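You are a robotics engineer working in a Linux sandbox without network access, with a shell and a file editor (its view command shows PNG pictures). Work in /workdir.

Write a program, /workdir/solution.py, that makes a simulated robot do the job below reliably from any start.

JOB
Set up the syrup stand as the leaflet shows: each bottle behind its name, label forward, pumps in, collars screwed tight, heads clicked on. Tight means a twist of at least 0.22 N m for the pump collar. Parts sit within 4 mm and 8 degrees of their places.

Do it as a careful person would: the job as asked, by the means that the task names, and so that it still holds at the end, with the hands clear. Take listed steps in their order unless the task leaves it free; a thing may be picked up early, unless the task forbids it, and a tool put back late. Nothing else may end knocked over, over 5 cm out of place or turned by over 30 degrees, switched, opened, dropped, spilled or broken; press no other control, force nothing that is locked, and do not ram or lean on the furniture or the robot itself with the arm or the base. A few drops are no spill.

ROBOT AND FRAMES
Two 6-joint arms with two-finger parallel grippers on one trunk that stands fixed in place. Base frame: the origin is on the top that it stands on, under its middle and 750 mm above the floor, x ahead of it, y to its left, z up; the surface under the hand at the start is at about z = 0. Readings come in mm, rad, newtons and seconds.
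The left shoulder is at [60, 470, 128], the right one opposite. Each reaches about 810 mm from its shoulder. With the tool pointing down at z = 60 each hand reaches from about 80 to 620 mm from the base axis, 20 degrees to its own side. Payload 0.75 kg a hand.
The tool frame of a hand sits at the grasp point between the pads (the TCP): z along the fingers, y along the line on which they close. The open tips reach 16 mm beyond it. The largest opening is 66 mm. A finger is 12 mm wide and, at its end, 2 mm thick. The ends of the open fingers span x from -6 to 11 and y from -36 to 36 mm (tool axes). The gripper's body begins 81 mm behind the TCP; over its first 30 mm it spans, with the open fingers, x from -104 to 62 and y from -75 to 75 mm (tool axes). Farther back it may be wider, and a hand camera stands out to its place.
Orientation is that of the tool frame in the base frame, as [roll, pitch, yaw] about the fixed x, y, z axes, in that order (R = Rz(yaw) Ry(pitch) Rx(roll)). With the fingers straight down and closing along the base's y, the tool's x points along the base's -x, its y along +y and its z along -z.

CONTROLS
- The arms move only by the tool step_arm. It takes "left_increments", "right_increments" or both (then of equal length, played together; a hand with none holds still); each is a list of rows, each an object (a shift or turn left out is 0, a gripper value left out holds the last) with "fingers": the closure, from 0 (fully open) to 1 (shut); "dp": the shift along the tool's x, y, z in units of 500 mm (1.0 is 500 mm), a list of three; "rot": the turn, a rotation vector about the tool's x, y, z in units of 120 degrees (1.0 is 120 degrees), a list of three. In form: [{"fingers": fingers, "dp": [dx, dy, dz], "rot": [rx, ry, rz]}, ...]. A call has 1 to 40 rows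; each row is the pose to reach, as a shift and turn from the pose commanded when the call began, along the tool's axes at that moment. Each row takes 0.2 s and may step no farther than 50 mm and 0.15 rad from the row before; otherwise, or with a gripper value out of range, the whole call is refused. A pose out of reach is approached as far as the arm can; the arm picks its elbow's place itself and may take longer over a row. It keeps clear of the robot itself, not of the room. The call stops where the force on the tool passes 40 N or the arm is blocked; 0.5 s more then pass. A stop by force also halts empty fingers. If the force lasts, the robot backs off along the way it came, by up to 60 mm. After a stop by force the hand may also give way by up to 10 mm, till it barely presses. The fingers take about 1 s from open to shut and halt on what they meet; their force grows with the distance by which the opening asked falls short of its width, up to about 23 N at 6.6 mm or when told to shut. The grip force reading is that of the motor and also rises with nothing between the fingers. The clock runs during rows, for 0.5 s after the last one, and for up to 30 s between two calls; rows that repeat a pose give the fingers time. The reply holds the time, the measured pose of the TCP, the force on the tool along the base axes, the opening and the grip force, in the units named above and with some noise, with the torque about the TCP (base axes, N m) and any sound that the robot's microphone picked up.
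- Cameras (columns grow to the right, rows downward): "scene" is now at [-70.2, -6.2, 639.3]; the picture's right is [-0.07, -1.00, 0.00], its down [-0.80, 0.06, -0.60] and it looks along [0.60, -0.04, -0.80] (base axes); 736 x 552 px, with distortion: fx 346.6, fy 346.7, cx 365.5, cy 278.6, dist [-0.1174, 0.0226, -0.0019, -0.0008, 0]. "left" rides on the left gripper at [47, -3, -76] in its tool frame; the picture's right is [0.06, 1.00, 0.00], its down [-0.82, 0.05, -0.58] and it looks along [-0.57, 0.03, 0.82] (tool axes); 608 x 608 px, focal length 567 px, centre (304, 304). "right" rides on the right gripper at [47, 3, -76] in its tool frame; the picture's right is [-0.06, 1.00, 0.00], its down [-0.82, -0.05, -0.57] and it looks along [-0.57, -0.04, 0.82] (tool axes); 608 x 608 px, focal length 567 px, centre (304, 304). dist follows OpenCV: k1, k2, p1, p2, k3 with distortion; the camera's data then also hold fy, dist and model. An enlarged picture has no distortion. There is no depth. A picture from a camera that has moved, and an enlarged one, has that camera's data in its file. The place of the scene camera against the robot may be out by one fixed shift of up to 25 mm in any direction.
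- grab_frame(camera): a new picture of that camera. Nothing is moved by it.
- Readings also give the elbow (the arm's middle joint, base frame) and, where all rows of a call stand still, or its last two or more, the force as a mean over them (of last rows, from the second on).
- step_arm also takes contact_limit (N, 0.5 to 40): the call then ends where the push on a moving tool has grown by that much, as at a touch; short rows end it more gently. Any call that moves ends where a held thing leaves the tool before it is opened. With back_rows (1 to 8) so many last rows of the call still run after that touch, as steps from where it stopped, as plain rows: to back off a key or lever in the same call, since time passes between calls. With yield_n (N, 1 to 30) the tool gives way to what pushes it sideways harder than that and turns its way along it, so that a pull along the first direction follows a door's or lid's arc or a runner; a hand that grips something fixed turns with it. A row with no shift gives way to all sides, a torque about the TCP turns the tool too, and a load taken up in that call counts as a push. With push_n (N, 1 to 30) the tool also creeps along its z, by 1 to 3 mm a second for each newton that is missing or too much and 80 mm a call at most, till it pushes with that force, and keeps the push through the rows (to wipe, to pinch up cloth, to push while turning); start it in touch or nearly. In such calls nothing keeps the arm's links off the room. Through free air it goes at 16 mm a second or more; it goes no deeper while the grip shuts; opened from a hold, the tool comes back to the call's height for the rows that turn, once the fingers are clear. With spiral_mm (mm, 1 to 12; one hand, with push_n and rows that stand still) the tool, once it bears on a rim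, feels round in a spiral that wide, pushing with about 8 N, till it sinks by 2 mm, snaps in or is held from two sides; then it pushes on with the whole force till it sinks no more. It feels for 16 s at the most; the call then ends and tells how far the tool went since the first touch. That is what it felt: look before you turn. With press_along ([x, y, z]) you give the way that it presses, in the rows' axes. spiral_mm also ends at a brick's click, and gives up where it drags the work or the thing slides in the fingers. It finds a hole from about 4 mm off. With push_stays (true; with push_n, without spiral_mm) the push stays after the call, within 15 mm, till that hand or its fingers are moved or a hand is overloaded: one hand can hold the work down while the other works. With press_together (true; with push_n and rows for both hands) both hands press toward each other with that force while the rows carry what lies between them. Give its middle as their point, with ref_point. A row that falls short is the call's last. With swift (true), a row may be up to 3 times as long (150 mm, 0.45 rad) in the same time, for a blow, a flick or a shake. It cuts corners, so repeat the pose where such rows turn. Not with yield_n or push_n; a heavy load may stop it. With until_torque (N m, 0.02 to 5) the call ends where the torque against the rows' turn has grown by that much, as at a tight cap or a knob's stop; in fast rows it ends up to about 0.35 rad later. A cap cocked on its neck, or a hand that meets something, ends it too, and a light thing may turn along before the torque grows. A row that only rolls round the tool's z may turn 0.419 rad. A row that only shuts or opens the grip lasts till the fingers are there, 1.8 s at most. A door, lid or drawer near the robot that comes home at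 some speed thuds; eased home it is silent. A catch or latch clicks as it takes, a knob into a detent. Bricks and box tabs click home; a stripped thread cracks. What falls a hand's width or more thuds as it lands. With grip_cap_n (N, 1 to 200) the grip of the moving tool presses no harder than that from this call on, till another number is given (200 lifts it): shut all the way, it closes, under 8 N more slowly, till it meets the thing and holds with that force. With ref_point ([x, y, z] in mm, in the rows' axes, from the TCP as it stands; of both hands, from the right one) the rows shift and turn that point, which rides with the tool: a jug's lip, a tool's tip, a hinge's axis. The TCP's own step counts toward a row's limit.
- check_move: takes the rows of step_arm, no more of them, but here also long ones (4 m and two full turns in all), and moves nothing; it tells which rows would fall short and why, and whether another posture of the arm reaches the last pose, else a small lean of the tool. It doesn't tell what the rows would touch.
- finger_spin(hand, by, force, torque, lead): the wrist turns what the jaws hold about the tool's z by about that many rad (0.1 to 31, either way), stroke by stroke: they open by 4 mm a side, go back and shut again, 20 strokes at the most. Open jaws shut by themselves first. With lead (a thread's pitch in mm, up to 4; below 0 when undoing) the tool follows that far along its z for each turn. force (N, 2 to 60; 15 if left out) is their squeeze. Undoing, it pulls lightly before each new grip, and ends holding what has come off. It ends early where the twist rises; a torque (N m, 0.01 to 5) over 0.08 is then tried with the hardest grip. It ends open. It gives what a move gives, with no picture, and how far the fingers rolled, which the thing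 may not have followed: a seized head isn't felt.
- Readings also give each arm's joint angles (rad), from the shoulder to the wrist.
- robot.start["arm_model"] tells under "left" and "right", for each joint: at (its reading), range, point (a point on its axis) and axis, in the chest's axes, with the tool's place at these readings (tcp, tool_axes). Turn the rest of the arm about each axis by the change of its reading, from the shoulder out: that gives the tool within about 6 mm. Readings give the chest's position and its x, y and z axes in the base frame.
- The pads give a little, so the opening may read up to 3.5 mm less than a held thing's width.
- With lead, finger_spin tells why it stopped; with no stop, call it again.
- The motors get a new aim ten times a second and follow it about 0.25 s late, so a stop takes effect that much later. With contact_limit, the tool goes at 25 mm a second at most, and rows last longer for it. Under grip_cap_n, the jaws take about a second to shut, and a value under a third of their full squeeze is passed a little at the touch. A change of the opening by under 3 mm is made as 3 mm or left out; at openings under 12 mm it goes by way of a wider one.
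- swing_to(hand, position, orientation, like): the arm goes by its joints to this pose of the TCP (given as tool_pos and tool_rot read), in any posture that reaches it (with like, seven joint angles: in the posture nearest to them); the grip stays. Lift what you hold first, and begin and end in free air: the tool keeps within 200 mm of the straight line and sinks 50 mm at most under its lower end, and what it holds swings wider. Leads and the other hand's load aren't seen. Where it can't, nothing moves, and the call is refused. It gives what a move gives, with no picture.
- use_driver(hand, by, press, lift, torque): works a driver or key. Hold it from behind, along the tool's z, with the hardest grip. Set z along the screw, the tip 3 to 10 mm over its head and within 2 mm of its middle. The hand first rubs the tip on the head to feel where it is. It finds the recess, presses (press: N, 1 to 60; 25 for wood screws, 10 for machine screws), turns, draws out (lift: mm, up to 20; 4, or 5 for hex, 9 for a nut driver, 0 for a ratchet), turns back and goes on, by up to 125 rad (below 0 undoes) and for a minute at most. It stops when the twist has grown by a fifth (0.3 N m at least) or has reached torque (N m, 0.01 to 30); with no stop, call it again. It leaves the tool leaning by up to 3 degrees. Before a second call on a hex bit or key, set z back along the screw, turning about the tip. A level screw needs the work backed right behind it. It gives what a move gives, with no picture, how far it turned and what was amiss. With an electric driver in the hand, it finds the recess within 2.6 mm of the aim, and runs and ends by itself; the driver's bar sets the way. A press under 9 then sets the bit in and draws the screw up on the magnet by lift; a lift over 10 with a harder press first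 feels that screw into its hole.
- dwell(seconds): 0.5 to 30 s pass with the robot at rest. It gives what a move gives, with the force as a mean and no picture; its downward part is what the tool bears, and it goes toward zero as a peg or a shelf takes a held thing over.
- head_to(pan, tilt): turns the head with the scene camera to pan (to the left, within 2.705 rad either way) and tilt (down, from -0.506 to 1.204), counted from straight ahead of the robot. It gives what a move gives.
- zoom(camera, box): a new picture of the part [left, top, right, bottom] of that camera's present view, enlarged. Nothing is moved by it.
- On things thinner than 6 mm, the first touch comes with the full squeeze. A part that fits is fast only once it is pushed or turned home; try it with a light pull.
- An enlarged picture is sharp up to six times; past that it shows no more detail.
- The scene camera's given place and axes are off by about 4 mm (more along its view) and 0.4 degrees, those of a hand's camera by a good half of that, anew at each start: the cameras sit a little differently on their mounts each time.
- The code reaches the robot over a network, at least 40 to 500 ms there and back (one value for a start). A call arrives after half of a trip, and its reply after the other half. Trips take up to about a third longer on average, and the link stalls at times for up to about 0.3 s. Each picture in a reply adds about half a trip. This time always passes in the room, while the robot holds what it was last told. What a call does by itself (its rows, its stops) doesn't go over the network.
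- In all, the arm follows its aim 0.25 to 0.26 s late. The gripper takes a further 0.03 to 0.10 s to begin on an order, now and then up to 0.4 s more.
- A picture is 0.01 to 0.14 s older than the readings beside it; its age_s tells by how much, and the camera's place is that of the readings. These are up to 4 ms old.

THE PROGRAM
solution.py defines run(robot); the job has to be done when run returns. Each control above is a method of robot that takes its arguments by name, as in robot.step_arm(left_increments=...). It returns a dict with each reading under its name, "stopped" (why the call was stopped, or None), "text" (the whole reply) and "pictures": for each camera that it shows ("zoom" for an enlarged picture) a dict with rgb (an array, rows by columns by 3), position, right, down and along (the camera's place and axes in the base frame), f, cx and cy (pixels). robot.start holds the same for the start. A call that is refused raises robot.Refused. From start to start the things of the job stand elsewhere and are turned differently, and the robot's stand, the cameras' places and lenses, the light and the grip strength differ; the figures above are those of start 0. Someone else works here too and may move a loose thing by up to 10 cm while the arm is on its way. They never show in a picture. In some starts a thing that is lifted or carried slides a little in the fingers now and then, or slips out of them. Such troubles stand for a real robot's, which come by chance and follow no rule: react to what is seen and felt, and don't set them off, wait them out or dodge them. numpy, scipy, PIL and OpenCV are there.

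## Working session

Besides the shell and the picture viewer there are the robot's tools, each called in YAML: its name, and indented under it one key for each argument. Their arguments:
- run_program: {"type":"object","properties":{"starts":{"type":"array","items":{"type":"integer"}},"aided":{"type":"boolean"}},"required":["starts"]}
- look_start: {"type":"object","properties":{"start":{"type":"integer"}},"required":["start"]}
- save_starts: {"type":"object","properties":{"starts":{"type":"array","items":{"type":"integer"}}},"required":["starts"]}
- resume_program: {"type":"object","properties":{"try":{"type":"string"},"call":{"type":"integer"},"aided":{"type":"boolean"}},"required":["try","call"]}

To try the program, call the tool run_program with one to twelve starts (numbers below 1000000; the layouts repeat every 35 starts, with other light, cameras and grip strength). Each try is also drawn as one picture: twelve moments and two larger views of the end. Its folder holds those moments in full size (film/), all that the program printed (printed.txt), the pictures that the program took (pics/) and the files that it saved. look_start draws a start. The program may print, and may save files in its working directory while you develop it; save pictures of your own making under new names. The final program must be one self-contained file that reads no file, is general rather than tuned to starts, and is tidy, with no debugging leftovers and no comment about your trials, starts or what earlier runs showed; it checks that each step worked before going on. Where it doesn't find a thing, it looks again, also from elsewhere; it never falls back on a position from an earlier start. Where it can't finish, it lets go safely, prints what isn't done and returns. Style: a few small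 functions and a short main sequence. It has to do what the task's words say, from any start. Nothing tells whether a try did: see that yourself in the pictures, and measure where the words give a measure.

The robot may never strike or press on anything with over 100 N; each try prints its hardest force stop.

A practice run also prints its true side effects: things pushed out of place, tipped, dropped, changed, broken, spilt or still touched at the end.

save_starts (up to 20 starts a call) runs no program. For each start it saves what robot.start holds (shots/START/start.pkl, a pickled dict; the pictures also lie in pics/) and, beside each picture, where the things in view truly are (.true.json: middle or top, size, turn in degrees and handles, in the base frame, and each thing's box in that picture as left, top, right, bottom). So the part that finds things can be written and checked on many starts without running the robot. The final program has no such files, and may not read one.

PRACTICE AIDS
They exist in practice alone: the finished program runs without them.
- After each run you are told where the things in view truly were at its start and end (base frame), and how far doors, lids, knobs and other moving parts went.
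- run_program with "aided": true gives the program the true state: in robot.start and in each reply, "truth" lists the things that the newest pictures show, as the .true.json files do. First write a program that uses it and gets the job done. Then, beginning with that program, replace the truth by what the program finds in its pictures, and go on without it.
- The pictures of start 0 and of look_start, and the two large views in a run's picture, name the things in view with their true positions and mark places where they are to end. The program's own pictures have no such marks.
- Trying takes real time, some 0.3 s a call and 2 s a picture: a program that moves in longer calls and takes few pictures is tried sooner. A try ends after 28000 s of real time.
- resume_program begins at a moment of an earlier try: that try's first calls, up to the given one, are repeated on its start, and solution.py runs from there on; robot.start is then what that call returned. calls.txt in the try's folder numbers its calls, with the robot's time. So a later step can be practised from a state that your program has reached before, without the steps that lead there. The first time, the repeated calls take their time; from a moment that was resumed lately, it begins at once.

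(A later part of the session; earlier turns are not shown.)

```bash
cd /workdir; cat src/f_job.py
```

```text
# ---------------------------------------------------------------- handling

def sight(cell, arm, thing, sigmas):
    """Correct a thing's pose by a look from the hand; forget a loose one that is not there."""
    pose, support = cell.locate(arm.look(), thing, sigmas)
    if support < thing.kind.least:
        if thing.kind is not PUMP and thing in cell.loose(thing.kind):
            cell.things.remove(thing)
            cell.mistaken.append(thing)
        raise Trouble(f"a {thing.kind.name} is not where it should be")
    thing.pose = pose


def refit(cell, arm, view, near, far):
    """Correct how the hand holds its part: by a little, or by more if that matches the view clearly better."""
    little, more = (cell.locate(view, arm.load, sigmas, arm.tool()) for sigmas in (near, far))
    pose, support = more if more[1] > little[1] + 0.05 else little
    if support > 0.45:
        arm.load.pose, arm.held = pose, inv(arm.tool()) @ pose


def check_grip(arm):
    if not arm.holds(arm.load.kind):
        raise Trouble(f"a {arm.load.kind.name} has slipped from the fingers")


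def gauge(cell, arm):
    """Check that the hand still holds its part and measure how, since it may have slid; gives the picture."""
    check_grip(arm)
    view = arm.look()
    if arm.load.kind is BOTTLE:  # its foot is out of the hand camera's sight
        refit(cell, arm, cell.close_up(arm.load), (1.5, 1.5, 1.5, 1, 1.5, 1.5), (3, 1.5, 4, 1, 6, 3))
        refit(cell, arm, view, (1.5, 1, 1.5, 0.3, 0.3, 1), (4, 1.5, 5, 0.3, 0.3, 2))
    else:
        refit(cell, arm, view, (1.5, 1, 1.5, 1, 1, 2), (4, 1.5, 5, 1.5 if arm.load.kind is PUMP else 4, 7, 5))
    return view


def close_in(cell, arm, thing, grasp):
    """From just above, bring the open fingers round a thing."""
    arm.move(thing.pose @ grasp @ upright(z=-27), 10)
    arm.creep(thing.pose @ grasp, 10)
    if (inv(arm.tool()) @ thing.pose @ grasp)[2, 3] > 6:
        raise Trouble(f"the fingers met something on their way to a {thing.kind.name}")
    sight(cell, arm, thing, (1.5, 1.5, 1, FIXED, FIXED, 2))
    arm.settle(thing.pose @ grasp)


def approach(cell, thing, goal):
    """Bring the hand that suits a part and its goal over the part; gives the arm and the grasp."""
    for _ in range(3):
        cost, arm, come, hold = cell.plan(thing, thing.pose, goal)
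        if cost > BLOCKED:
            break
        expected, lean = thing.pose, FIXED if thing.pose[2, 3] < 150 else 3
        arm.grip(thing.kind.opening, grip_cap_n=200)
        thing.tried.append((arm, come))
        cell.travel(arm, thing.pose @ come @ upright(z=-HOVER))
        sight(cell, arm, thing, (4, 4, 2, lean, lean, 4))
        if abs(yaw_of(inv(expected) @ thing.pose)) < 12:
            return arm, come, hold
        thing.tried.pop()
    raise Trouble(f"a {thing.kind.name} is out of reach")


def pick(cell, thing, goal):
    """Lift a part in a grasp that suits its goal; gives the arm."""
    arm, come, hold = approach(cell, thing, goal)
    close_in(cell, arm, thing, come)
    held, origin = inv(arm.tool()) @ thing.pose @ come @ inv(hold), thing.pose
    arm.grip(0)
    if not arm.holds(thing.kind):
        raise Trouble(f"the fingers missed a {thing.kind.name}")
    arm.load, arm.origin, arm.goal = thing, origin, goal
    arm.held = upright(y=-apply(held, [0, 0, thing.kind.grip])[1]) @ held
    arm.move(raised(arm.tool(), thing.kind.stages[0]), 15)
    gauge(cell, arm)
    arm.origin = upright(*origin[:3, 3], yaw_of(thing.pose))
    return arm


def take_aim(cell, arm, goal, base):
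    """Carry the held part to near its goal and look at what it goes onto; gives the goal as it shows from there."""
    T = raised(goal, arm.load.kind.stages[0]) @ inv(arm.held)
    if base and arm.load.kind in (COLLAR, HEAD):  # the part would hide its base
        aside = arm.aimed(T, np.r_[goal[:2, 3], 165], 22)
        T = aside if cell.cost(arm, aside[None], arm.opening, loaded=True)[0] < 80 else T
    cell.travel(arm, T)
    if base and cell.track(cell.stand):
        raise Trouble("the stand has been shifted")
    view = gauge(cell, arm)
    pose, support = cell.locate(view, base, (1.5, 1.5, 1, FIXED, FIXED, 0.3)) if base else (None, 0)
    return frame((pose - base.pose)[:3, 3]) @ goal if support > 0.68 else goal


def lower(cell, arm, goal, force):
    """Lower the held part towards its goal till the hand bears `force`; gives by how much it has stayed short."""
    high, low = arm.load.kind.stages
    over = lambda height: raised(goal, height) @ inv(arm.held)
    arm.move(over(high), 15)
    arm.move(over(low), 10)
    gauge(cell, arm)
    arm.settle(over(low))
    arm.creep(over(-4), np.clip(low / 10, 2.6, 10), force)
    gauge(cell, arm)
    if (arm.tool() - over(0))[2, 3] > arm.load.kind.slack:
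        arm.feel_round()
        gauge(cell, arm)
    return (arm.tool() - over(0))[2, 3]


def place(cell, arm, goal, base=None):
    """Put the held part at `goal` and let go; `base` is the thing that it goes into or onto."""
    thing, kind = arm.load, arm.load.kind
    if len(kind.yaws) == 1:
        turns = np.array([upright(yaw=yaw) for yaw in YAWS])
        cost = cell.site_cost(arm, kind, goal, turns @ inv(arm.held))
        goal = goal @ turns[np.argmin(cost + 0.03 * np.abs(wrap(YAWS + yaw_of(goal) - yaw_of(thing.pose))))]
    for force in (3, 5, 8):
        aim = take_aim(cell, arm, goal, base)
        short = lower(cell, arm, aim, force)
        if short < (kind.slack if base else 12):
            thing.pose, thing.tried, arm.load = aim, [], None
            arm.grip(kind.opening)
            arm.move(arm.tool() @ upright(z=-HOVER), 15)
            return
        arm.move(raised(arm.tool(), max(kind.stages[0] - short, 10)), 15)
    raise Trouble(f"a {kind.name} does not go home")


def ease(cell, thing, goal, direct):
    """Set a part down elsewhere first if that makes its way much easier than `direct`."""
    if direct > 90:
        cost, site = cell.halfway(thing, goal)
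        if cost + 50 < direct:
            place(cell, pick(cell, thing, site), site)


def put_on(cell, thing, slot):
    """Bring a part to its place in a slot and check that it sits there."""
    goal, base = cell.seat(slot, thing.kind.seat), (slot.parts or [cell.stand])[-1]
    if slot.parts:
        goal[:2, 3] = base.pose[:2, 3]
    if thing.kind is not PUMP:
        ease(cell, thing, goal, cell.plan(thing, thing.pose, goal)[0])
    arm = pick(cell, thing, goal)
    place(cell, arm, goal, base)
    sight(cell, arm, thing, (1.5, 1.5, 2.5, 1.5, 1.5, 4))
    if thing.pose[2, 3] > goal[2, 3] + 4 or apart(thing.pose, goal) > 5:
        raise Trouble(f"a {thing.kind.name} does not sit right")
    thing.pose = upright(*thing.pose[:2, 3], goal[2, 3], yaw_of(thing.pose))
    slot.parts.append(thing)


def recover(cell):
    """Put back what a hand still holds, and draw the hands clear."""
    for arm in cell.arms:
        if arm.load and not arm.holds(arm.load.kind):
            arm.load.pose = min(arm.origin, arm.goal, key=lambda site: apart(site, arm.tool()))
            arm.load = None
        if arm.load:
            place(cell, arm, arm.origin)
        elif arm.tool()[2, 3] < CRUISE:
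            arm.grip(max(arm.opening + 12, 40) if arm.opening < 36 else arm.opening, grip_cap_n=200)
            arm.move(at_least(arm.tool(), CRUISE), 15)


# ---------------------------------------------------------------- the steps of the leaflet

def turn_to_label(cell, bottle):
    """Look at a bottle's faces till it is clear which has the label; its x then points that way."""
    cell.read_faces(cell.close_up(bottle), bottle)
    for yaw in sorted(range(0, 360, 90), key=lambda yaw: -abs(wrap(yaw_of(bottle.pose) + yaw))):
        if not any(bottle.faces.values()) and len(bottle.faces) < 3 and yaw not in bottle.faces:
            if view := cell.observe(apply(bottle.pose, [0, 0, 70]), yaw_of(bottle.pose) + yaw + 180, 15):
                cell.read_faces(view, bottle)
    yaw = max(range(0, 360, 90), key=lambda yaw: bottle.faces.get(yaw, 0.5))
    bottle.pose = bottle.pose @ upright(yaw=yaw)
    bottle.faces = {(face - yaw) % 360: score for face, score in bottle.faces.items()}


def make_room(cell, slot):
    """Move out the small parts that will be hemmed in once a bottle stands in this slot."""
    for thing in cell.loose(COLLAR) + cell.loose(HEAD):
        if apart(thing.pose, cell.seat(slot)) < 150:
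            goal = cell.seat(cell.slots[1], thing.kind.seat)
            now = cell.plan(thing, thing.pose, goal)[0]
            cell.things.append(Thing(BOTTLE, cell.seat(slot)))
            later = cell.plan(thing, thing.pose, goal)[0]
            cell.things.pop()
            if later > now + 60:
                ease(cell, thing, goal, later)


def set_bottle(cell, slot):
    make_room(cell, slot)
    bottles, slots = cell.seek(BOTTLE), [s for s in cell.slots if not s.parts]
    pairs = linear_sum_assignment([[abs(wrap(s.hue - b.hue)) for b in bottles] for s in slots])
    bottle = {slots[i]: bottles[j] for i, j in zip(*pairs)}.get(slot)
    if not bottle:
        raise Trouble("a bottle is not to be found")
    turn_to_label(cell, bottle)
    put_on(cell, bottle, slot)
    cell.survey()
    bottle.faces = {}
    cell.read_faces(cell.close_up(bottle), bottle)
    if not bottle.faces.get(0, True):
        slot.parts.remove(bottle)
        raise Trouble("a label does not face forward")


def easiest(cell, kind, slot):
    """The loose part that lies on the slot already, or else the one that is easiest to bring there."""
    goal = cell.seat(slot, kind.seat)
    return min(cell.seek(kind), key=lambda t: (apart(t.pose, goal) > 30, cell.plan(t, t.pose, goal)[0]))


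def set_pump(cell, slot):
    put_on(cell, easiest(cell, PUMP, slot), slot)


def set_collar(cell, slot):
    put_on(cell, easiest(cell, COLLAR, slot), slot)


def tighten(arm):
    """Turn on in small steps with the full grip; tells whether the twist rose well over what is asked."""
    arm.roll(0.06)
    friction = arm.twist
    arm.grip(0, grip_cap_n=200)
    for _ in range(16):
        arm.roll(0.05)
        if arm.twist - friction > 0.33:
            return True
    return False


def come_over(cell, thing, grasp, height):
    """Bring the nearer hand over a part in the stand, facing away from its shoulder; gives the arm and the grasp."""
    arm = min(cell.arms, key=lambda arm: apart(thing.pose, arm.base(arm.error) @ frame(arm.shoulder)))
    grasp = upright(yaw=arm.bearing(thing.pose) - yaw_of(thing.pose)) @ grasp
    arm.grip(thing.kind.opening, grip_cap_n=200)
    cell.travel(arm, raised(thing.pose @ grasp, height))
    return arm, grasp


def screw(cell, slot):
    """Run a collar down stroke by stroke with a light grip, then tighten it."""
    collar, snug, straight = slot.parts[2], False, hand_pose([0, 0, COLLAR.grip + 8], 0)
    arm, grasp = come_over(cell, collar, straight, HOVER)
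    sight(cell, arm, collar, (4, 4, 2, FIXED, FIXED, FIXED))
    close_in(cell, arm, collar, grasp)
    for _ in range(9):
        arm.roll((-1 if snug else -2.7) - arm.q[5])
        sight(cell, arm, collar, (1.5, 1.5, 2.5, FIXED, FIXED, FIXED))
        arm.settle(upright(*collar.pose[:3, 3], yaw_of(arm.tool() @ DOWN)) @ straight)
        if snug and tighten(arm):
            break
        arm.grip(0, grip_cap_n=10)
        snug = bool(arm.roll(2.7 - arm.q[5], push_n=3, until_torque=0.1)["stopped"])
        arm.grip(COLLAR.opening)
    else:
        raise Trouble("a collar does not get tight")
    arm.grip(COLLAR.opening)
    arm.move(raised(arm.tool(), HOVER), 15)
    sight(cell, arm, collar, (1.5, 1.5, 2.5, FIXED, FIXED, FIXED))
    if collar.pose[2, 3] - cell.seat(slot, TIGHT)[2, 3] > 3.5:
        raise Trouble("a collar is stuck before it is down")
    collar.pose[2, 3] = cell.seat(slot, TIGHT)[2, 3]


def set_head(cell, slot):
    put_on(cell, easiest(cell, HEAD, slot), slot)


def press(cell, arm, head, tips, home):
    """Press a head down with the flat ends of the fingers; tells whether it was heard to click, or is down."""
    T = upright(*head.pose[:2, 3], home[2, 3], yaw_of(head.pose)) @ tips
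    arm.grip(15)
    arm.move(raised(T, 18), 10)
    arm.settle(raised(T, 18))
    snapped = arm.creep(raised(T, -19), 3.5, 27)
    down = (arm.tool() - T)[2, 3] < -0.5
    arm.move(raised(T, 27), 12)
    arm.grip(HEAD.opening)
    head.pose, _ = cell.locate(arm.look(), head, (2, 2, 4, 3, 3, 4))
    return snapped or (down and head.pose[2, 3] < home[2, 3] + 2.5)


def click(cell, slot):
    """Click a head on, if it points forward; failing that, it is to be put on anew."""
    head, home = slot.parts[3], cell.seat(slot, CLICKED)
    arm, tips = come_over(cell, head, hand_pose([0, 0, 38], 0), 22)
    sight(cell, arm, head, (2, 2, 2, 2, 2, 5))
    forward = abs(yaw_of(inv(home) @ head.pose)) < 5.5
    if not (forward and any(press(cell, arm, head, tips, home) for _ in range(3))):
        slot.parts.pop()
        raise Trouble("a head does not click" if forward else "a head does not point forward")


STEPS = {"bottle in": set_bottle, "pump in": set_pump, "collar on": set_collar, "collar tight": screw,
         "head on": set_head, "head clicked": click}
FIRST_STEP = 0, 1, 2, 4, 6  # the step that puts on the first, the second, ... part


def work(cell):
    """Do each step for all three slots; after a mishap, clear up, look round and try again."""
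    failures, upset = Counter(), False
    while (slot := min(cell.slots, key=lambda s: (s.done, -s.y if s.done else s.y))).done < len(STEPS):
        try:
            if upset:
                recover(cell)
                cell.survey()
            upset = False
            list(STEPS.values())[slot.done](cell, slot)
            slot.done += 1
        except (Trouble, cell.robot.Refused) as trouble:
            failures[slot, slot.done] += 1
            if failures[slot, slot.done] > 5:
                raise
            print(f"Trying again: {trouble}.")
            upset, slot.done = True, min(slot.done, FIRST_STEP[len(slot.parts)])


def run(robot):
    cell = Cell(robot)
    try:
        cell.park()
        cell.find_furniture()
        cell.find_parts()
        for arm in cell.arms:
            cell.calibrate(arm)
        cell.survey()
        work(cell)
    except (Trouble, robot.Refused) as trouble:
        print(f"Stopped: {trouble}. Not done:", [list(STEPS)[slot.done:] for slot in cell.slots])
        with suppress(Trouble, robot.Refused):
            recover(cell)
    with suppress(Trouble, robot.Refused):
        cell.park()
```

```bash
cd /workdir; cat src/d_arm.py; grep -E 'RESULT|FELT|creep' runs/030_start133/log.txt | cut -c1-170
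```

```text
# ---------------------------------------------------------------- arms

UPPER_ARM, ELBOW_OFFSET, FOREARM, WRIST = 305.94, 0.1974, 300.0, 199.7
JOINT_RANGE = np.array([[-3.0, -1.75, -1.0, -2.9, 0.25, -2.95], [3.0, 1.18, 3.05, 2.9, 2.15, 2.95]])
SAG, DEAD_BAND = np.array([0, 15, 6, 0, 1, 0]) / 1000, np.array([2.5, 10, 6, 2, 2, 2]) / 1000


class Arm:
    """One arm, moved in true poses: its readings are corrected by `error`, which is found by eye."""

    def __init__(self, robot, name):
        self.robot, self.name = robot, name
        self.shoulder = np.add(robot.start["arm_model"][name]["point"][1], robot.start["chest position"])
        # joint offsets, camera mount, arm base
        self.error = np.zeros(18)
        self.spread = spread_of([1.5, 1, 1, 4, 2, 1.5], [2] * 3, [0.3] * 3, [12, 12, 3], [0.3] * 3)
        self.way = np.zeros(6)  # the direction in which each joint last went
        self.friction = 5.0     # the most that `bears` has read in free air
        self.load = self.held = None    # the part in the hand and its pose there
        self.origin = self.goal = None  # where that was taken and where it is to go
        self.read(robot.start)
        self.mount = inv(self.forward(self.q)) @ View(robot.start["pictures"][name]).pose

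    def forward(self, q):
        """Tool poses as read, for joint angles."""
        waist, upper, fore = q[..., 0], q[..., 1] + ELBOW_OFFSET, q[..., 1] + q[..., 2]
        out, up = (UPPER_ARM * f(upper) + FOREARM * f(fore) for f in (np.sin, np.cos))
        wrist = self.shoulder + np.stack([out * np.cos(waist), out * np.sin(waist), up], -1)
        turn = Rotation.from_euler("ZY", np.stack([waist, fore], -1)) * Rotation.from_euler("ZYZ", q[..., 3:])
        return frame(wrist, turn.as_matrix()) @ upright(z=WRIST)

    def inverse(self, T):
        """Joint angles for tool poses as read."""
        x, y, z = (T[..., :3, 3] - WRIST * T[..., :3, 2] - self.shoulder).T
        cosine = (x * x + y * y + z * z - UPPER_ARM ** 2 - FOREARM ** 2) / (2 * UPPER_ARM * FOREARM)
        waist, bend = np.arctan2(y, x), np.arccos(np.clip(cosine, -1, 1))
        upper = np.arctan2(np.hypot(x, y), z) - np.arctan2(FOREARM * np.sin(bend), UPPER_ARM + FOREARM * np.cos(bend))
        forearm = Rotation.from_euler("ZY", np.stack([waist, upper + bend], -1))
        wrist = (forearm.inv() * Rotation.from_matrix(T[..., :3, :3])).as_euler("ZYZ")
        return np.concatenate([np.stack([waist, upper - ELBOW_OFFSET, bend + ELBOW_OFFSET], -1), wrist], -1)

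    def base(self, error):
        return frame(self.shoulder) @ nudge(error[12:]) @ frame(-self.shoulder)

    def tool(self):
        return self.base(self.error) @ self.forward(self.q + np.radians(self.error[:6]))

    def camera(self, q, error):
        return self.base(error) @ self.forward(q + np.radians(error[:6])) @ self.mount @ nudge(error[6:12])

    def joints(self, T):
        """Joint readings at which the tool truly is at T."""
        return self.inverse(inv(self.base(self.error)) @ T) - np.radians(self.error[:6])

    def room(self, T):
        """How far the joints are from their ends (rad), and the wrist from the end of its reach (170 mm)."""
        q = self.joints(T)
        reach = (UPPER_ARM + FOREARM) * np.cos((q[..., 2] - ELBOW_OFFSET) / 2)
        return np.minimum(np.minimum(q - JOINT_RANGE[0], JOINT_RANGE[1] - q).min(-1), (600 - reach) / 170)

    def aimed(self, T, point, up=0):
        """Tool poses, shifted level till the camera sees a point that many degrees above the picture's middle."""
        camera = T @ self.mount @ nudge([0, 0, 0, up, 0, 0])
        eye, ray = camera[..., :3, 3], camera[..., :3, 2]
        return frame(point - eye - ray * (point[2] - eye[..., 2:]) / ray[..., 2:]) @ T

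    def bearing(self, T):
        """The direction from the shoulder to a pose."""
        return np.degrees(np.arctan2(*(T[:3, 3] - self.shoulder)[1::-1]))

    def line(self, poses, step=30):
        """Poses, one a row, on straight lines through the given ones, easing in and out."""
        marks = []
        for T in poses:
            yaw, *lean = Rotation.from_matrix((T @ DOWN)[:3, :3]).as_euler("ZYX", degrees=True)
            marks.append(np.r_[T[:3, 3], self.bearing(T) + wrap(yaw - self.bearing(T)), lean])
        rows = []
        for a, b in zip(marks, marks[1:]):
            size = max(norm((b - a)[:3]) / step, np.abs(b - a)[3:].sum() / 5.5)
            n = int(size + min(size, 2)) + 1
            speed = np.minimum(np.minimum(np.arange(n), np.arange(n)[::-1]) + 1, 3)
            rows += list(a + np.outer(speed.cumsum() / speed.sum(), b - a))
        rows = np.array(rows)
        return frame(rows[:, :3], Rotation.from_euler("ZYX", rows[:, 3:], degrees=True).as_matrix()) @ DOWN

    def read(self, reply):
        value = lambda key: np.array(reply[f"{self.name}_{key}"], float)
        self.q = self.inverse(frame(value("tool_pos"), Rotation.from_euler("xyz", value("tool_rot")).as_matrix()))
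        self.opening, self.twist = float(value("opening")), -value("moment") @ self.tool()[:3, 2]
        # the upward force on the tool, taken from the shoulder's torque, which friction blurs least
        (*out, up), (*level, vertical) = self.tool()[:3, 3] - self.shoulder, value("ft_force")
        self.bears = vertical - up * np.dot(level, out) / np.dot(out, out)
        return reply

    def rows(self, path):
        """Rows that lead through true poses; a joint that turns round is led across its dead band."""
        way, mark = self.way, self.q
        aims = [mark - SAG + way * DEAD_BAND]
        for q in self.joints(path):
            moved = np.abs(q - mark) > 0.002
            way, mark = np.where(moved, np.sign(q - mark), way), np.where(moved, q, mark)
            aims.append(q - SAG + way * DEAD_BAND)
        aims = self.forward(np.array(aims))
        return [{"dp": (D[:3, 3] / 500).tolist(), "rot": (rotvec(D) / np.radians(120)).tolist()}
                for D in inv(aims[0]) @ aims[1:]], way

    def play(self, rows, **options):
        return self.read(self.robot.step_arm(**{self.name + "_increments": rows}, **options))

    def follow(self, path, **options):
        if self.room(path).min() < -0.15:
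            raise Trouble(f"the {self.name} arm cannot reach")
        for part in np.array_split(path, len(path) // 39 + 1):
            rows, self.way = self.rows(part)
            reply = self.play(rows + rows[-1:], **options)
            if reply["stopped"]:
                break
        return reply

    def move(self, T, step=30, **options):
        return self.follow(self.line([self.tool(), T], step), **options)

    def settle(self, T):
        """Correct the tool's pose till the readings say that it is at T."""
        for _ in range(3):
            if max(norm((T - self.tool())[:3, 3] * [1, 1, 0.6]), 60 * norm(rotvec(inv(T) @ self.tool()))) > 1.3:
                self.move(T, 10)

    def creep(self, T, step, force=2.5):
        """Go on to T in short moves till the tool bears `force` or something snaps; tells whether it did snap."""
        way, miss = (T - self.tool())[:3, 3], 0
        for left in np.linspace(1, 0, int(norm(way) / step) + 2)[1:]:
            aim = frame(-left * way) @ T
            reply = self.move(aim + 0.35 * miss, 10)
            miss, snapped = self.tool() - aim, "snap" in reply["text"]
            if snapped or reply["stopped"] or self.bears > self.friction + force:
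                break
        if self.bears > self.friction + 1:
            self.move(frame(way / norm(way) * (self.friction - self.bears) / 2.5) @ self.tool(), 10)
        return snapped

    def feel_round(self):
        """Press lightly downwards and circle till the held part sinks in."""
        self.play([{}] * 2, push_n=3, spiral_mm=4, press_along=(-self.tool()[2, :3]).tolist())

    def grip(self, opening, **options):
        """Set the fingers' opening; 0 shuts them on what is between."""
        return self.play([{"fingers": float(np.clip(1 - opening / 66, 0, 1))}] * 2, **options)

    def roll(self, by, **options):
        """Turn the hand about its own axis (rad)."""
        n = int(abs(by) / 0.4) + 1
        return self.play([{"rot": [0, 0, np.degrees(by) * (k + 1) / n / 120]} for k in range(n)], **options)

    def holds(self, kind):
        return abs(self.opening - kind.width) < 4

    def fingers(self):
        return [(shape, self.tool() @ upright(y=side * self.opening / 2)) for side, shape in FINGERS.items()]

    def look(self):
        view = View(self.robot.grab_frame(camera=self.name)["pictures"][self.name])
        self.q = self.inverse(view.pose @ inv(self.mount))
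        view.pose, view.fingers = self.camera(self.q, self.error), self.fingers()
        if self.load:
            self.load.pose = self.tool() @ self.held
        return view
     #293 t584 creep 3  off [-0.6  0.3 -0.3] z/F 15.6/4 8.2/3 -0.3/5 lat 9.5 4.6 0.7
     #310 t610 creep 7  off [ 2.   1.9 20.1] z/F 33.0/3 28.3/3 25.9/3 23.0/3 20.1/5 20.0/10 20.1/3 lat 0.9 0.6 1.7 2.9 2.8
   FELT [-0.3 -5.8 -0.4] bears 0 clock: 628.9 | left_tool_pos: [333.9, 476.1, 280.3] | left_t
RESULT (0, 0) 16.46
     #330 t654 creep 8  off [ 0.7  1.1 20.5] z/F 31.0/-0 27.5/2 26.8/-0 24.9/4 20.7/2 20.6/7 20.4/13 20.5/5 lat 0.5 0.4 1.2 2.5 1.3
   FELT [ 0.5 -0.4  0.3] bears 7 clock: 671.8 | left_tool_pos: [333.9, 476.1, 280.3] | left_t
RESULT (2.5, 0) 17.15
     #347 t693 creep 5  off [-0.7  2.7 30. ] z/F 32.4/2 31.2/4 29.9/7 29.9/9 30.0/4 lat 1.7 1.7 2.2 3.4 2.8
   FELT [-0.1 -5.7  0.2] bears 4 clock: 711.7 | left_tool_pos: [333.9, 476.1, 280.3] | left_t
RESULT (0, 2.5) 26.63
     #367 t737 creep 8  off [-0.2  0.9 20.1] z/F 33.7/-0 31.8/0 27.4/-0 26.6/2 22.1/3 20.2/5 20.2/9 20.1/4 lat 0.4 0.7 0.4 1.7 0.9
   FELT [  0.2  -5.7 -12.4] bears 1 clock: 754.4 | left_tool_pos: [333.9, 476.1, 280.3] | left_t
RESULT (-2.5, 0) 3.83
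     #385 t777 creep 8  off [ 1.8  0.8 20.6] z/F 32.2/3 31.3/3 25.4/3 24.2/3 22.1/3 20.6/6 20.6/9 20.6/4 lat 1.3 1.9 2.0 2.2 1.9
   FELT [-1.9  5.   0.3] bears 6 clock: 795.3 | left_tool_pos: [333.9, 476.1, 280.3] | left_t
RESULT (0, -2.5) 17.61
     #402 t818 creep 5  off [ 0.3  1.  30.3] z/F 36.8/1 30.5/3 30.4/7 30.5/12 30.3/6 lat 1.5 0.4 0.7 2.6 1.1
   FELT [-0.5  4.5  0.5] bears 7 clock: 835.5 | left_tool_pos: [333.9, 476.1, 280.3] | left_t
RESULT (2.5, 2.5) 27.26
     #427 t868 creep 13  off [0.8 0.9 4.2] z/F 21.3/3 18.1/4 14.2/3 13.3/3 8.5/4 6.9/2 6.6/5 4.1/11 4.2/5 lat 0.5 0.9 0.9 0.9 1.2
```

```bash
cd /workdir; cat src/e_cell.py
```

```text
# ---------------------------------------------------------------- knowing where things are

FIXED = 0.01  # the spread of what is not to be fitted


class Eyes:
    """What is on the table, in a frame whose heights count from the stand's foot."""

    def __init__(self, robot):
        self.robot, self.arms = robot, [Arm(robot, "left"), Arm(robot, "right")]
        self.things, self.slots, self.mistaken = [], [], []
        self.sunk, self.scene, self.stand, self.rack = 0, None, None, None

    def others(self, *skip):
        """Shapes and poses of everything known but `skip`, the robot's own feet included."""
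        feet = [(ARM_BASE.shape, arm.base(arm.error) @ upright(*arm.shoulder[:2])) for arm in self.arms]
        return feet + [(MAST.shape, upright())] + [(t.kind.shape, t.pose) for t in self.things if t not in skip]

    def placed(self):
        return [part for slot in self.slots for part in slot.parts]

    def loose(self, kind):
        return [t for t in self.things if t.kind is kind and t not in self.placed()]

    def missing(self, kind):
        return 3 - sum(t.kind is kind for t in self.things)

    def seat(self, slot, height=0):
        """A pose over a pocket's floor, with x towards the name plate."""
        return self.stand.pose @ upright(0, slot.y, 10 + height, 180)

    def zoom(self, corners):
        """An enlarged scene picture that takes in the given points."""
        uv = self.scene.pixels(apply(inv(self.scene.pose), corners))
        limits = np.r_[uv.min(0).clip(0), np.minimum(uv.max(0), self.scene.rgb.shape[1::-1])]
        view = View(self.robot.zoom(camera="scene", box=[int(x) for x in limits])["pictures"]["zoom"])
        view.pose, view.fingers = raised(view.pose, -self.sunk), self.arms[0].fingers() + self.arms[1].fingers()
        return view

    def overview(self):
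        return self.zoom(box(0, 650, -520, 400, 0, 270))

    def close_up(self, thing):
        points = thing.kind.shape.sparse
        return self.zoom(apply(thing.pose, box(*np.c_[points.min(0) - 22, points.max(0) + 22].ravel())))

    def locate(self, view, thing, sigmas, axes=None):
        """The pose near the thing's own that matches the view best, and its support; a spout is sought all round.

        The sigmas are of shifts and of turns about its grip, along its own axes or the given ones."""
        view.blockers, kind = self.others(thing), thing.kind
        spread = spread_of(sigmas[:5], sigmas[5] if len(kind.yaws) > 1 else FIXED)

        def match(pose):
            pivot = frame(apply(pose, [0, 0, kind.grip]), (pose if axes is None else axes)[:3, :3])
            moved = lambda x: pivot @ nudge(x) @ inv(pivot) @ pose
            x, _, support = fit(kind.shape, view, lambda x: inv(view.pose) @ moved(x), np.zeros(6), spread)
            return moved(x), support

        pose, support = match(thing.pose)
        turn = best_turn(kind.shape, view, pose) if kind is HEAD else 0
        return match(pose @ upright(yaw=turn)) if turn else (pose, support)

    def in_sight(self, view, thing, points):
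        view.blockers = self.others(thing)
        return view.shows(apply(inv(view.pose) @ thing.pose, points)).mean() > 0.7

    def gaps(self, points, *skip):
        """How far each point is from the nearest thing."""
        return np.min([shape.distance(apply(inv(T), points)) for shape, T in self.others(*skip)], 0)

    def find(self, kind, views, count):
        """Add the best matches for things of a kind that stand on the table, `count` at the most."""
        found, top = [], [0, 0, 0.75 * kind.shape.sparse[:, 2].max()]
        for view in views:
            view.blockers, spots = self.others(), grid(*[(*side, kind.step) for side in kind.area], (1,))
            spots = spots[view.shows(apply(inv(view.pose), spots + top))]
            rows = scan(kind.shape, view, spots[self.gaps(spots + top) > kind.width / 3], kind.yaws, kind.step)
            for score, *spot, yaw in rows[np.argsort(-rows[:, 0])][:400]:
                if score < kind.sure - 0.1:
                    break
                view.blockers, thing = self.others(), Thing(kind, upright(*spot, yaw))
                if all(apart(t.pose, thing.pose) > 25 + kind.width for t in found) \
                        and all(apart(t.pose, thing.pose) > 12 for t in self.mistaken if t.kind is kind) \
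                        and view.shows(apply(inv(view.pose), [np.add(spot, top)]))[0]:
                    thing.pose, support = self.locate(view, thing, (kind.step, kind.step, 1.5, FIXED, FIXED, 4))
                    thing.quality = (score + support) / 2 * self.colour_fits(view, thing)
                    found.append(thing)
                    if thing.quality > kind.sure:
                        self.things.append(thing)
        best = sorted((t for t in found if t in self.things), key=lambda t: -t.quality)[:count]
        self.things = [t for t in self.things if t not in found] + best
        return best

    @staticmethod
    def colour_fits(view, thing):
        """Note a bottle's hue; a collar has to be golden."""
        if thing.kind is BOTTLE:
            thing.hue = view.tint(thing.pose, box(-20, 20, -20, 20, 101, 101) + box(-23, 23, -18, 18, 99, 99))[0]
        if thing.kind is COLLAR:
            hue, saturation = view.tint(thing.pose, lathe((11, 18), (14, 16), n=12))
            return 28 < hue < 85 and saturation > 0.22
        return True

    def read_faces(self, view, bottle):
        """Note for each face that shows whether it has the label's rows: band, pale strip, name, pale field."""
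        pose, support = self.locate(view, bottle, (3, 3, 1.5, FIXED, FIXED, 3))
        for yaw in range(0, 360, 90):
            eye = apply(inv(pose @ upright(yaw=yaw)), view.pose[:3, 3]) - (25, 0, 60)
            points = apply(upright(yaw=yaw), [(25, y, z + dz) for z in (82, 77, 70, 52) for dz in range(-4, 5)
                                              for y in range(-14, 15)])
            if support > BOTTLE.least and eye[0] > 0.2 * norm(eye) and self.in_sight(view, bottle, points):
                colours = view.colours(pose, points).reshape(4, 9, -1, 3).mean(2)
                band, strip, name, paper = np.log(colours.min(2) + 0.04)
                pale = np.minimum(strip, paper)
                bottle.faces[yaw] = np.minimum(pale - name, (pale - band) / 3).max() > 0.1

    def find_furniture(self):
        """Find the stand, which sets the heights and names the slots, the rack with its pumps, and the leaflet."""
        self.robot.head_to(pan=0, tilt=1.05)
        self.scene = View(self.robot.grab_frame(camera="scene")["pictures"]["scene"])
        whole = self.overview()
        if not self.find(STAND, [whole], 1):
            raise Trouble("the stand is not to be seen")
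        self.stand = self.things[-1]
        close = self.close_up(self.stand)
        pose, _ = self.locate(close, self.stand, (5, 5, 12, FIXED, FIXED, 1))
        self.slots = [Slot(y, close.tint(pose, grid((-42, -41), (y + 23, y + 30), (14, 24)))[0]) for y in (-85, 0, 85)]
        self.sunk = pose[2, 3]
        self.stand.pose, whole.pose, self.scene.pose = (raised(T, -self.sunk) for T in (pose, whole.pose, self.scene.pose))
        self.find(LEAFLET, [whole], 1)
        if not self.find(RACK, [whole], 1):
            raise Trouble("the rack is not to be seen")
        self.rack = self.things[-1]
        self.things += [Thing(PUMP, self.rack.pose @ upright(0, y, 124)) for y in (-55, 0, 55)]

    def track(self, carrier):
        """Follow the stand or the rack, with what it carries, if it has been shifted; tells whether it has."""
        load = self.placed() if carrier is self.stand else [t for t in self.loose(PUMP) if t.pose[2, 3] < 130]
        pose, support = self.locate(self.close_up(carrier), carrier, (4, 4, FIXED, FIXED, FIXED, 1.5))
        if support < 0.55:
            known, self.things = self.things, [t for t in self.things if t not in (carrier, *load)]
            found = self.find(carrier.kind, [self.overview()], 1)
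            self.things, pose = known, (*found, carrier)[0].pose
        shift = pose @ inv(carrier.pose)
        if max(apart(shift @ end, end) for end in (carrier.pose @ upright(y=y) for y in (-85, 85))) < 2:
            return False
        for thing in (carrier, *load):
            thing.pose = shift @ thing.pose
        return True

    def find_parts(self):
        """Forget the loose parts that have gone from their places and look for all that are missing."""
        views = [self.zoom(box(*TABLE[0], *side, 0, 140)) for side in ((-70, TABLE[1][1]), (TABLE[1][0], -40))]
        for kind in (BOTTLE, COLLAR, HEAD):
            for thing in self.loose(kind):
                seen = [view for view in views if self.in_sight(view, thing, kind.shape.sparse)]
                if seen and thing.pose[2, 3] < 20 and max(self.locate(view, thing, (2, 2, 2, FIXED, FIXED, 2))[1] for view in seen) < 0.62:
                    self.things.remove(thing)
        for kind in (BOTTLE, COLLAR, HEAD):
            if self.missing(kind):
                self.find(kind, views, self.missing(kind))


# ---------------------------------------------------------------- planning moves

CRUISE, HOVER, BLOCKED = 215, 45, 1e4  # the hand's least height under way; its distance for a last look; a cost
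TILTS, YAWS = np.array([0, 10, -10, 20, -20, 30, -30, 45]), np.arange(0, 360, 15)


def grasps(kind):
    """Tool poses in a part's frame, by tilt and yaw: as the fingers come, as they hold, and a penalty.

    Fingers that come at a head askew push its spout aside as they shut."""
    yaws, skew = YAWS, 0 * YAWS
    if kind is HEAD:
        skew = np.tile(np.arange(-60, 61, 10), 2)
        yaws = skew + np.repeat([0, 180], 13)
    come, hold = (np.array([[hand_pose([0, 0, kind.grip], yaw, tilt) @ upright(z=-8 - abs(tilt) / 15) for yaw in row]
                            for tilt in TILTS]) for row in (yaws, yaws - skew + skew.clip(-40, 40)))
    return come, hold, 0.8 * np.abs(TILTS)[:, None] + np.maximum(np.abs(skew) - 25, 0)


class Cell(Eyes):
    """The two arms among the things."""

    def cost(self, arm, poses, opening, skip=(), loaded=False, margin=22, leeway=0):
        """A penalty for each tool pose that comes near a thing, the table or the end of the arm's reach."""
        balls = hand_balls(opening)
        if loaded:
            balls = np.vstack([balls, np.pad(apply(arm.held, arm.load.kind.shape.sparse), ((0, 0), (0, 1)))])
        P = apply(poses, balls[:, :3])
        gaps = np.minimum(self.gaps(P, arm.load, *skip), np.where(balls[:, 3] > 15, P[..., 2], np.inf))
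        gap = (gaps - balls[:, 3]).min(1)
        room = arm.room(poses)
        return (np.maximum(margin - gap, 0) ** 3 / 80 + np.square(np.maximum(0.35 - room, 0)) * 500
                + BLOCKED * ((gap < -2 - 4 * leeway) | (room < 0.04 - 0.15 * leeway)))

    def site_cost(self, arm, kind, site, G):
        """The penalty for taking or leaving a part at `site` with each of the grasps G."""
        T = (site @ G).reshape(-1, 4, 4)
        own = [t for t in self.things if t.kind.grip and apart(t.pose, site) < 15]
        back = T @ upright(z=-HOVER)
        poses = (T, (T + back) / 2, back, raised(T, 30), raised(T, kind.stages[0]), at_least(back, 120),
                 at_least(back, 165), at_least(back, CRUISE))
        return np.max([self.cost(arm, P, kind.opening, own) for P in poses], 0).reshape(G.shape[:-2])

    def plan(self, thing, start, goal):
        """Cost, arm and grasp (as the fingers come, as they hold) for one hand to bring a part from start to goal."""
        options, (come, hold, penalty) = [], grasps(thing.kind)
        if thing.kind is HEAD and goal[2, 3] > 0:  # it is held and seen best from above
            penalty = penalty + np.square(TILTS)[:, None] / 20
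        for arm in self.arms:
            if max(apart(site, frame(arm.shoulder)) for site in (start, goal)) < 750:
                leave = self.site_cost(arm, thing.kind, goal, hold)
                if len(thing.kind.yaws) == 1:
                    leave = leave.min(1, keepdims=True)
                total = self.site_cost(arm, thing.kind, start, come) + leave + penalty
                for other, grasp in thing.tried:
                    total += 120 * (other is arm) * np.exp(-np.square(come - grasp)[..., :3, :3].sum((2, 3)) / 0.4)
                best = np.unravel_index(total.argmin(), total.shape)
                options.append((total[best], arm, come[best], hold[best]))
        return min(options, key=lambda option: option[0], default=(2 * BLOCKED, None, None, None))

    def halfway(self, thing, goal):
        """Cost and pose of the best free place on the table for taking a part anew."""
        spots = grid((130, 431, 20), (-160, 161, 20), (10, 11))
        spots = spots[self.gaps(spots, thing) > 55]
        spots = sorted(spots, key=lambda p: max(norm(p - site[:3, 3]) for site in (thing.pose, goal)))[:9:2]
        sites = [upright(x, y, 0, yaw) for x, y, _ in spots for yaw in (180, 270, 90)[:len(thing.kind.yaws)]]
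        costs = [self.plan(thing, thing.pose, site)[0] + self.plan(thing, site, goal)[0] for site in sites]
        return (min(costs), sites[np.argmin(costs)]) if sites else (BLOCKED, None)

    def route(self, arm, T):
        """The best path to T: up, across, by way of one more point if need be, and down."""
        start, options = arm.tool(), []
        floor = max(start[2, 3], T[2, 3]) if arm.load else CRUISE
        direct = arm.line([start, T])
        middle = direct[len(direct) // 2]
        shifts = sorted(grid((-180, 181, 45), (-180, 181, 45)), key=norm)
        for shift, z in product(shifts, floor + np.array([0, 15, 45, 90, 150])):
            detour = norm(shift) + z - floor
            if options and min(cost for cost, _ in options) < detour / 3:
                continue
            via = [upright(*shift) @ middle] if shift.any() else []
            path = arm.line([start, *at_least(np.array([start, *via, T]), z), T])
            cost = self.cost(arm, path, arm.opening, loaded=bool(arm.load), leeway=1)
            rising = (apart(path, start) < 0.1) & (cost > BLOCKED)
            options.append((np.where(rising, 200, cost).sum() + detour / 3, path))
        cost, path = min(options, key=lambda option: option[0])
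        if cost > BLOCKED:
            raise Trouble(f"there is no free way for the {arm.name} hand")
        return path

    def park(self, *arms):
        for arm in arms or self.arms:
            T = hand_pose([320, np.sign(arm.shoulder[1]) * 480, 280], 0)
            if apart(arm.tool(), T) > 30 or arm.tool()[2, 3] < 250:
                arm.follow(self.route(arm, T))

    def travel(self, arm, T):
        self.park(*[other for other in self.arms if other is not arm])
        if arm.follow(self.route(arm, T))["stopped"] or norm((arm.tool() - T)[:3, 3]) > 20:
            raise Trouble(f"the {arm.name} hand was stopped on its way")
        arm.friction = np.clip(arm.bears, arm.friction, 9)

    def observe(self, point, yaw=None, tilt=0, arms=None):
        """Look at a point with a hand's camera, as nearly towards `yaw` as can be; None if no arm gets there."""
        options, turns = [], grid((-90, 91, 15), (-30, 46, 15))
        for arm in arms or self.arms:
            ahead = arm.bearing(frame(point)) if yaw is None else yaw
            poses = arm.aimed(np.array([hand_pose([0, 0, CRUISE], ahead + turn, lean) for turn, lean in turns]), point)
            cost = self.cost(arm, poses, 66, margin=30) + 0.5 * np.abs(turns - (0, tilt)).sum(1)
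            if yaw is None:
                rays = point + np.linspace(0, 0.6, 20)[:, None, None] * ((poses @ arm.mount)[:, :3, 3] - point)
                cost += 200 * (self.gaps(rays).min(0) < 5)
            options.append((cost.min(), arm, poses[cost.argmin()]))
        cost, arm, T = min(options, key=lambda option: option[0])
        if cost < BLOCKED:
            self.travel(arm, T)
            return arm.look()

    def calibrate(self, arm):
        """Learn how far the arm's readings are off from views of the stand, the best match first."""
        def match(view, q):
            view.blockers = self.others(self.stand)
            return fit(STAND.shape, view, lambda error: inv(arm.camera(q, error)) @ self.stand.pose,
                       arm.error, arm.spread + spread_of([0.03] * 6, [0] * 12))

        side, views = np.sign(arm.shoulder[1]), []
        for turn, tilt, along in ((0, 0, 40), (65, 0, 0), (20, 15, 60), (-45, 30, 40), (-25, -15, 0), (-110, 0, 60)):
            point = apply(self.stand.pose, [0, side * along, 20])
            if view := self.observe(point, arm.bearing(self.stand.pose) + side * turn, tilt, [arm]):
                views.append((view, arm.q))
        for used in range(max(len(views), 3)):
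            matches = [match(*view) for view in views]
            supports = [support for _, _, support in matches]
            if max(supports, default=0) > 0.6:
                arm.error, arm.spread, _ = matches[np.argmax(supports)]
                del views[np.argmax(supports)]
            elif used < 3:
                raise Trouble(f"the {arm.name} hand's camera does not make out the stand")

    def survey(self):
        self.park()
        self.track(self.stand)
        if self.loose(PUMP):
            self.track(self.rack)
        self.find_parts()

    def comb(self, kind):
        """Look for missing parts with the hands' cameras, first where the scene camera does not see."""
        spots = grid(*[(*side, 20) for side in kind.area], (10, 11))
        spots, self.scene.blockers = spots[self.gaps(spots) > 15], self.others()
        worth = np.where(self.scene.shows(apply(inv(self.scene.pose), spots)), 1.0, 10)
        worth /= 200 + norm(spots - (self.stand if kind is BOTTLE else self.rack).pose[:3, 3], axis=1)
        near = norm(spots[:, None] - spots, axis=2) < 60
        while self.missing(kind) and worth.any():
            best = np.argmax((near @ worth) * (worth > 0))
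            worth[near[best]] = 0
            if view := self.observe(spots[best]):
                self.find(kind, [view], self.missing(kind))
                worth[view.shows(apply(inv(view.pose), spots[:, None] + box(-15, 15, -15, 15, 0, 0))).all(1)] = 0

    def seek(self, kind):
        """The loose parts of a kind."""
        if self.missing(kind) and kind is not PUMP:
            self.comb(kind)
        if not self.loose(kind):
            self.mistaken = []
            raise Trouble(f"no {kind.name} is to be found")
        return self.loose(kind)
```

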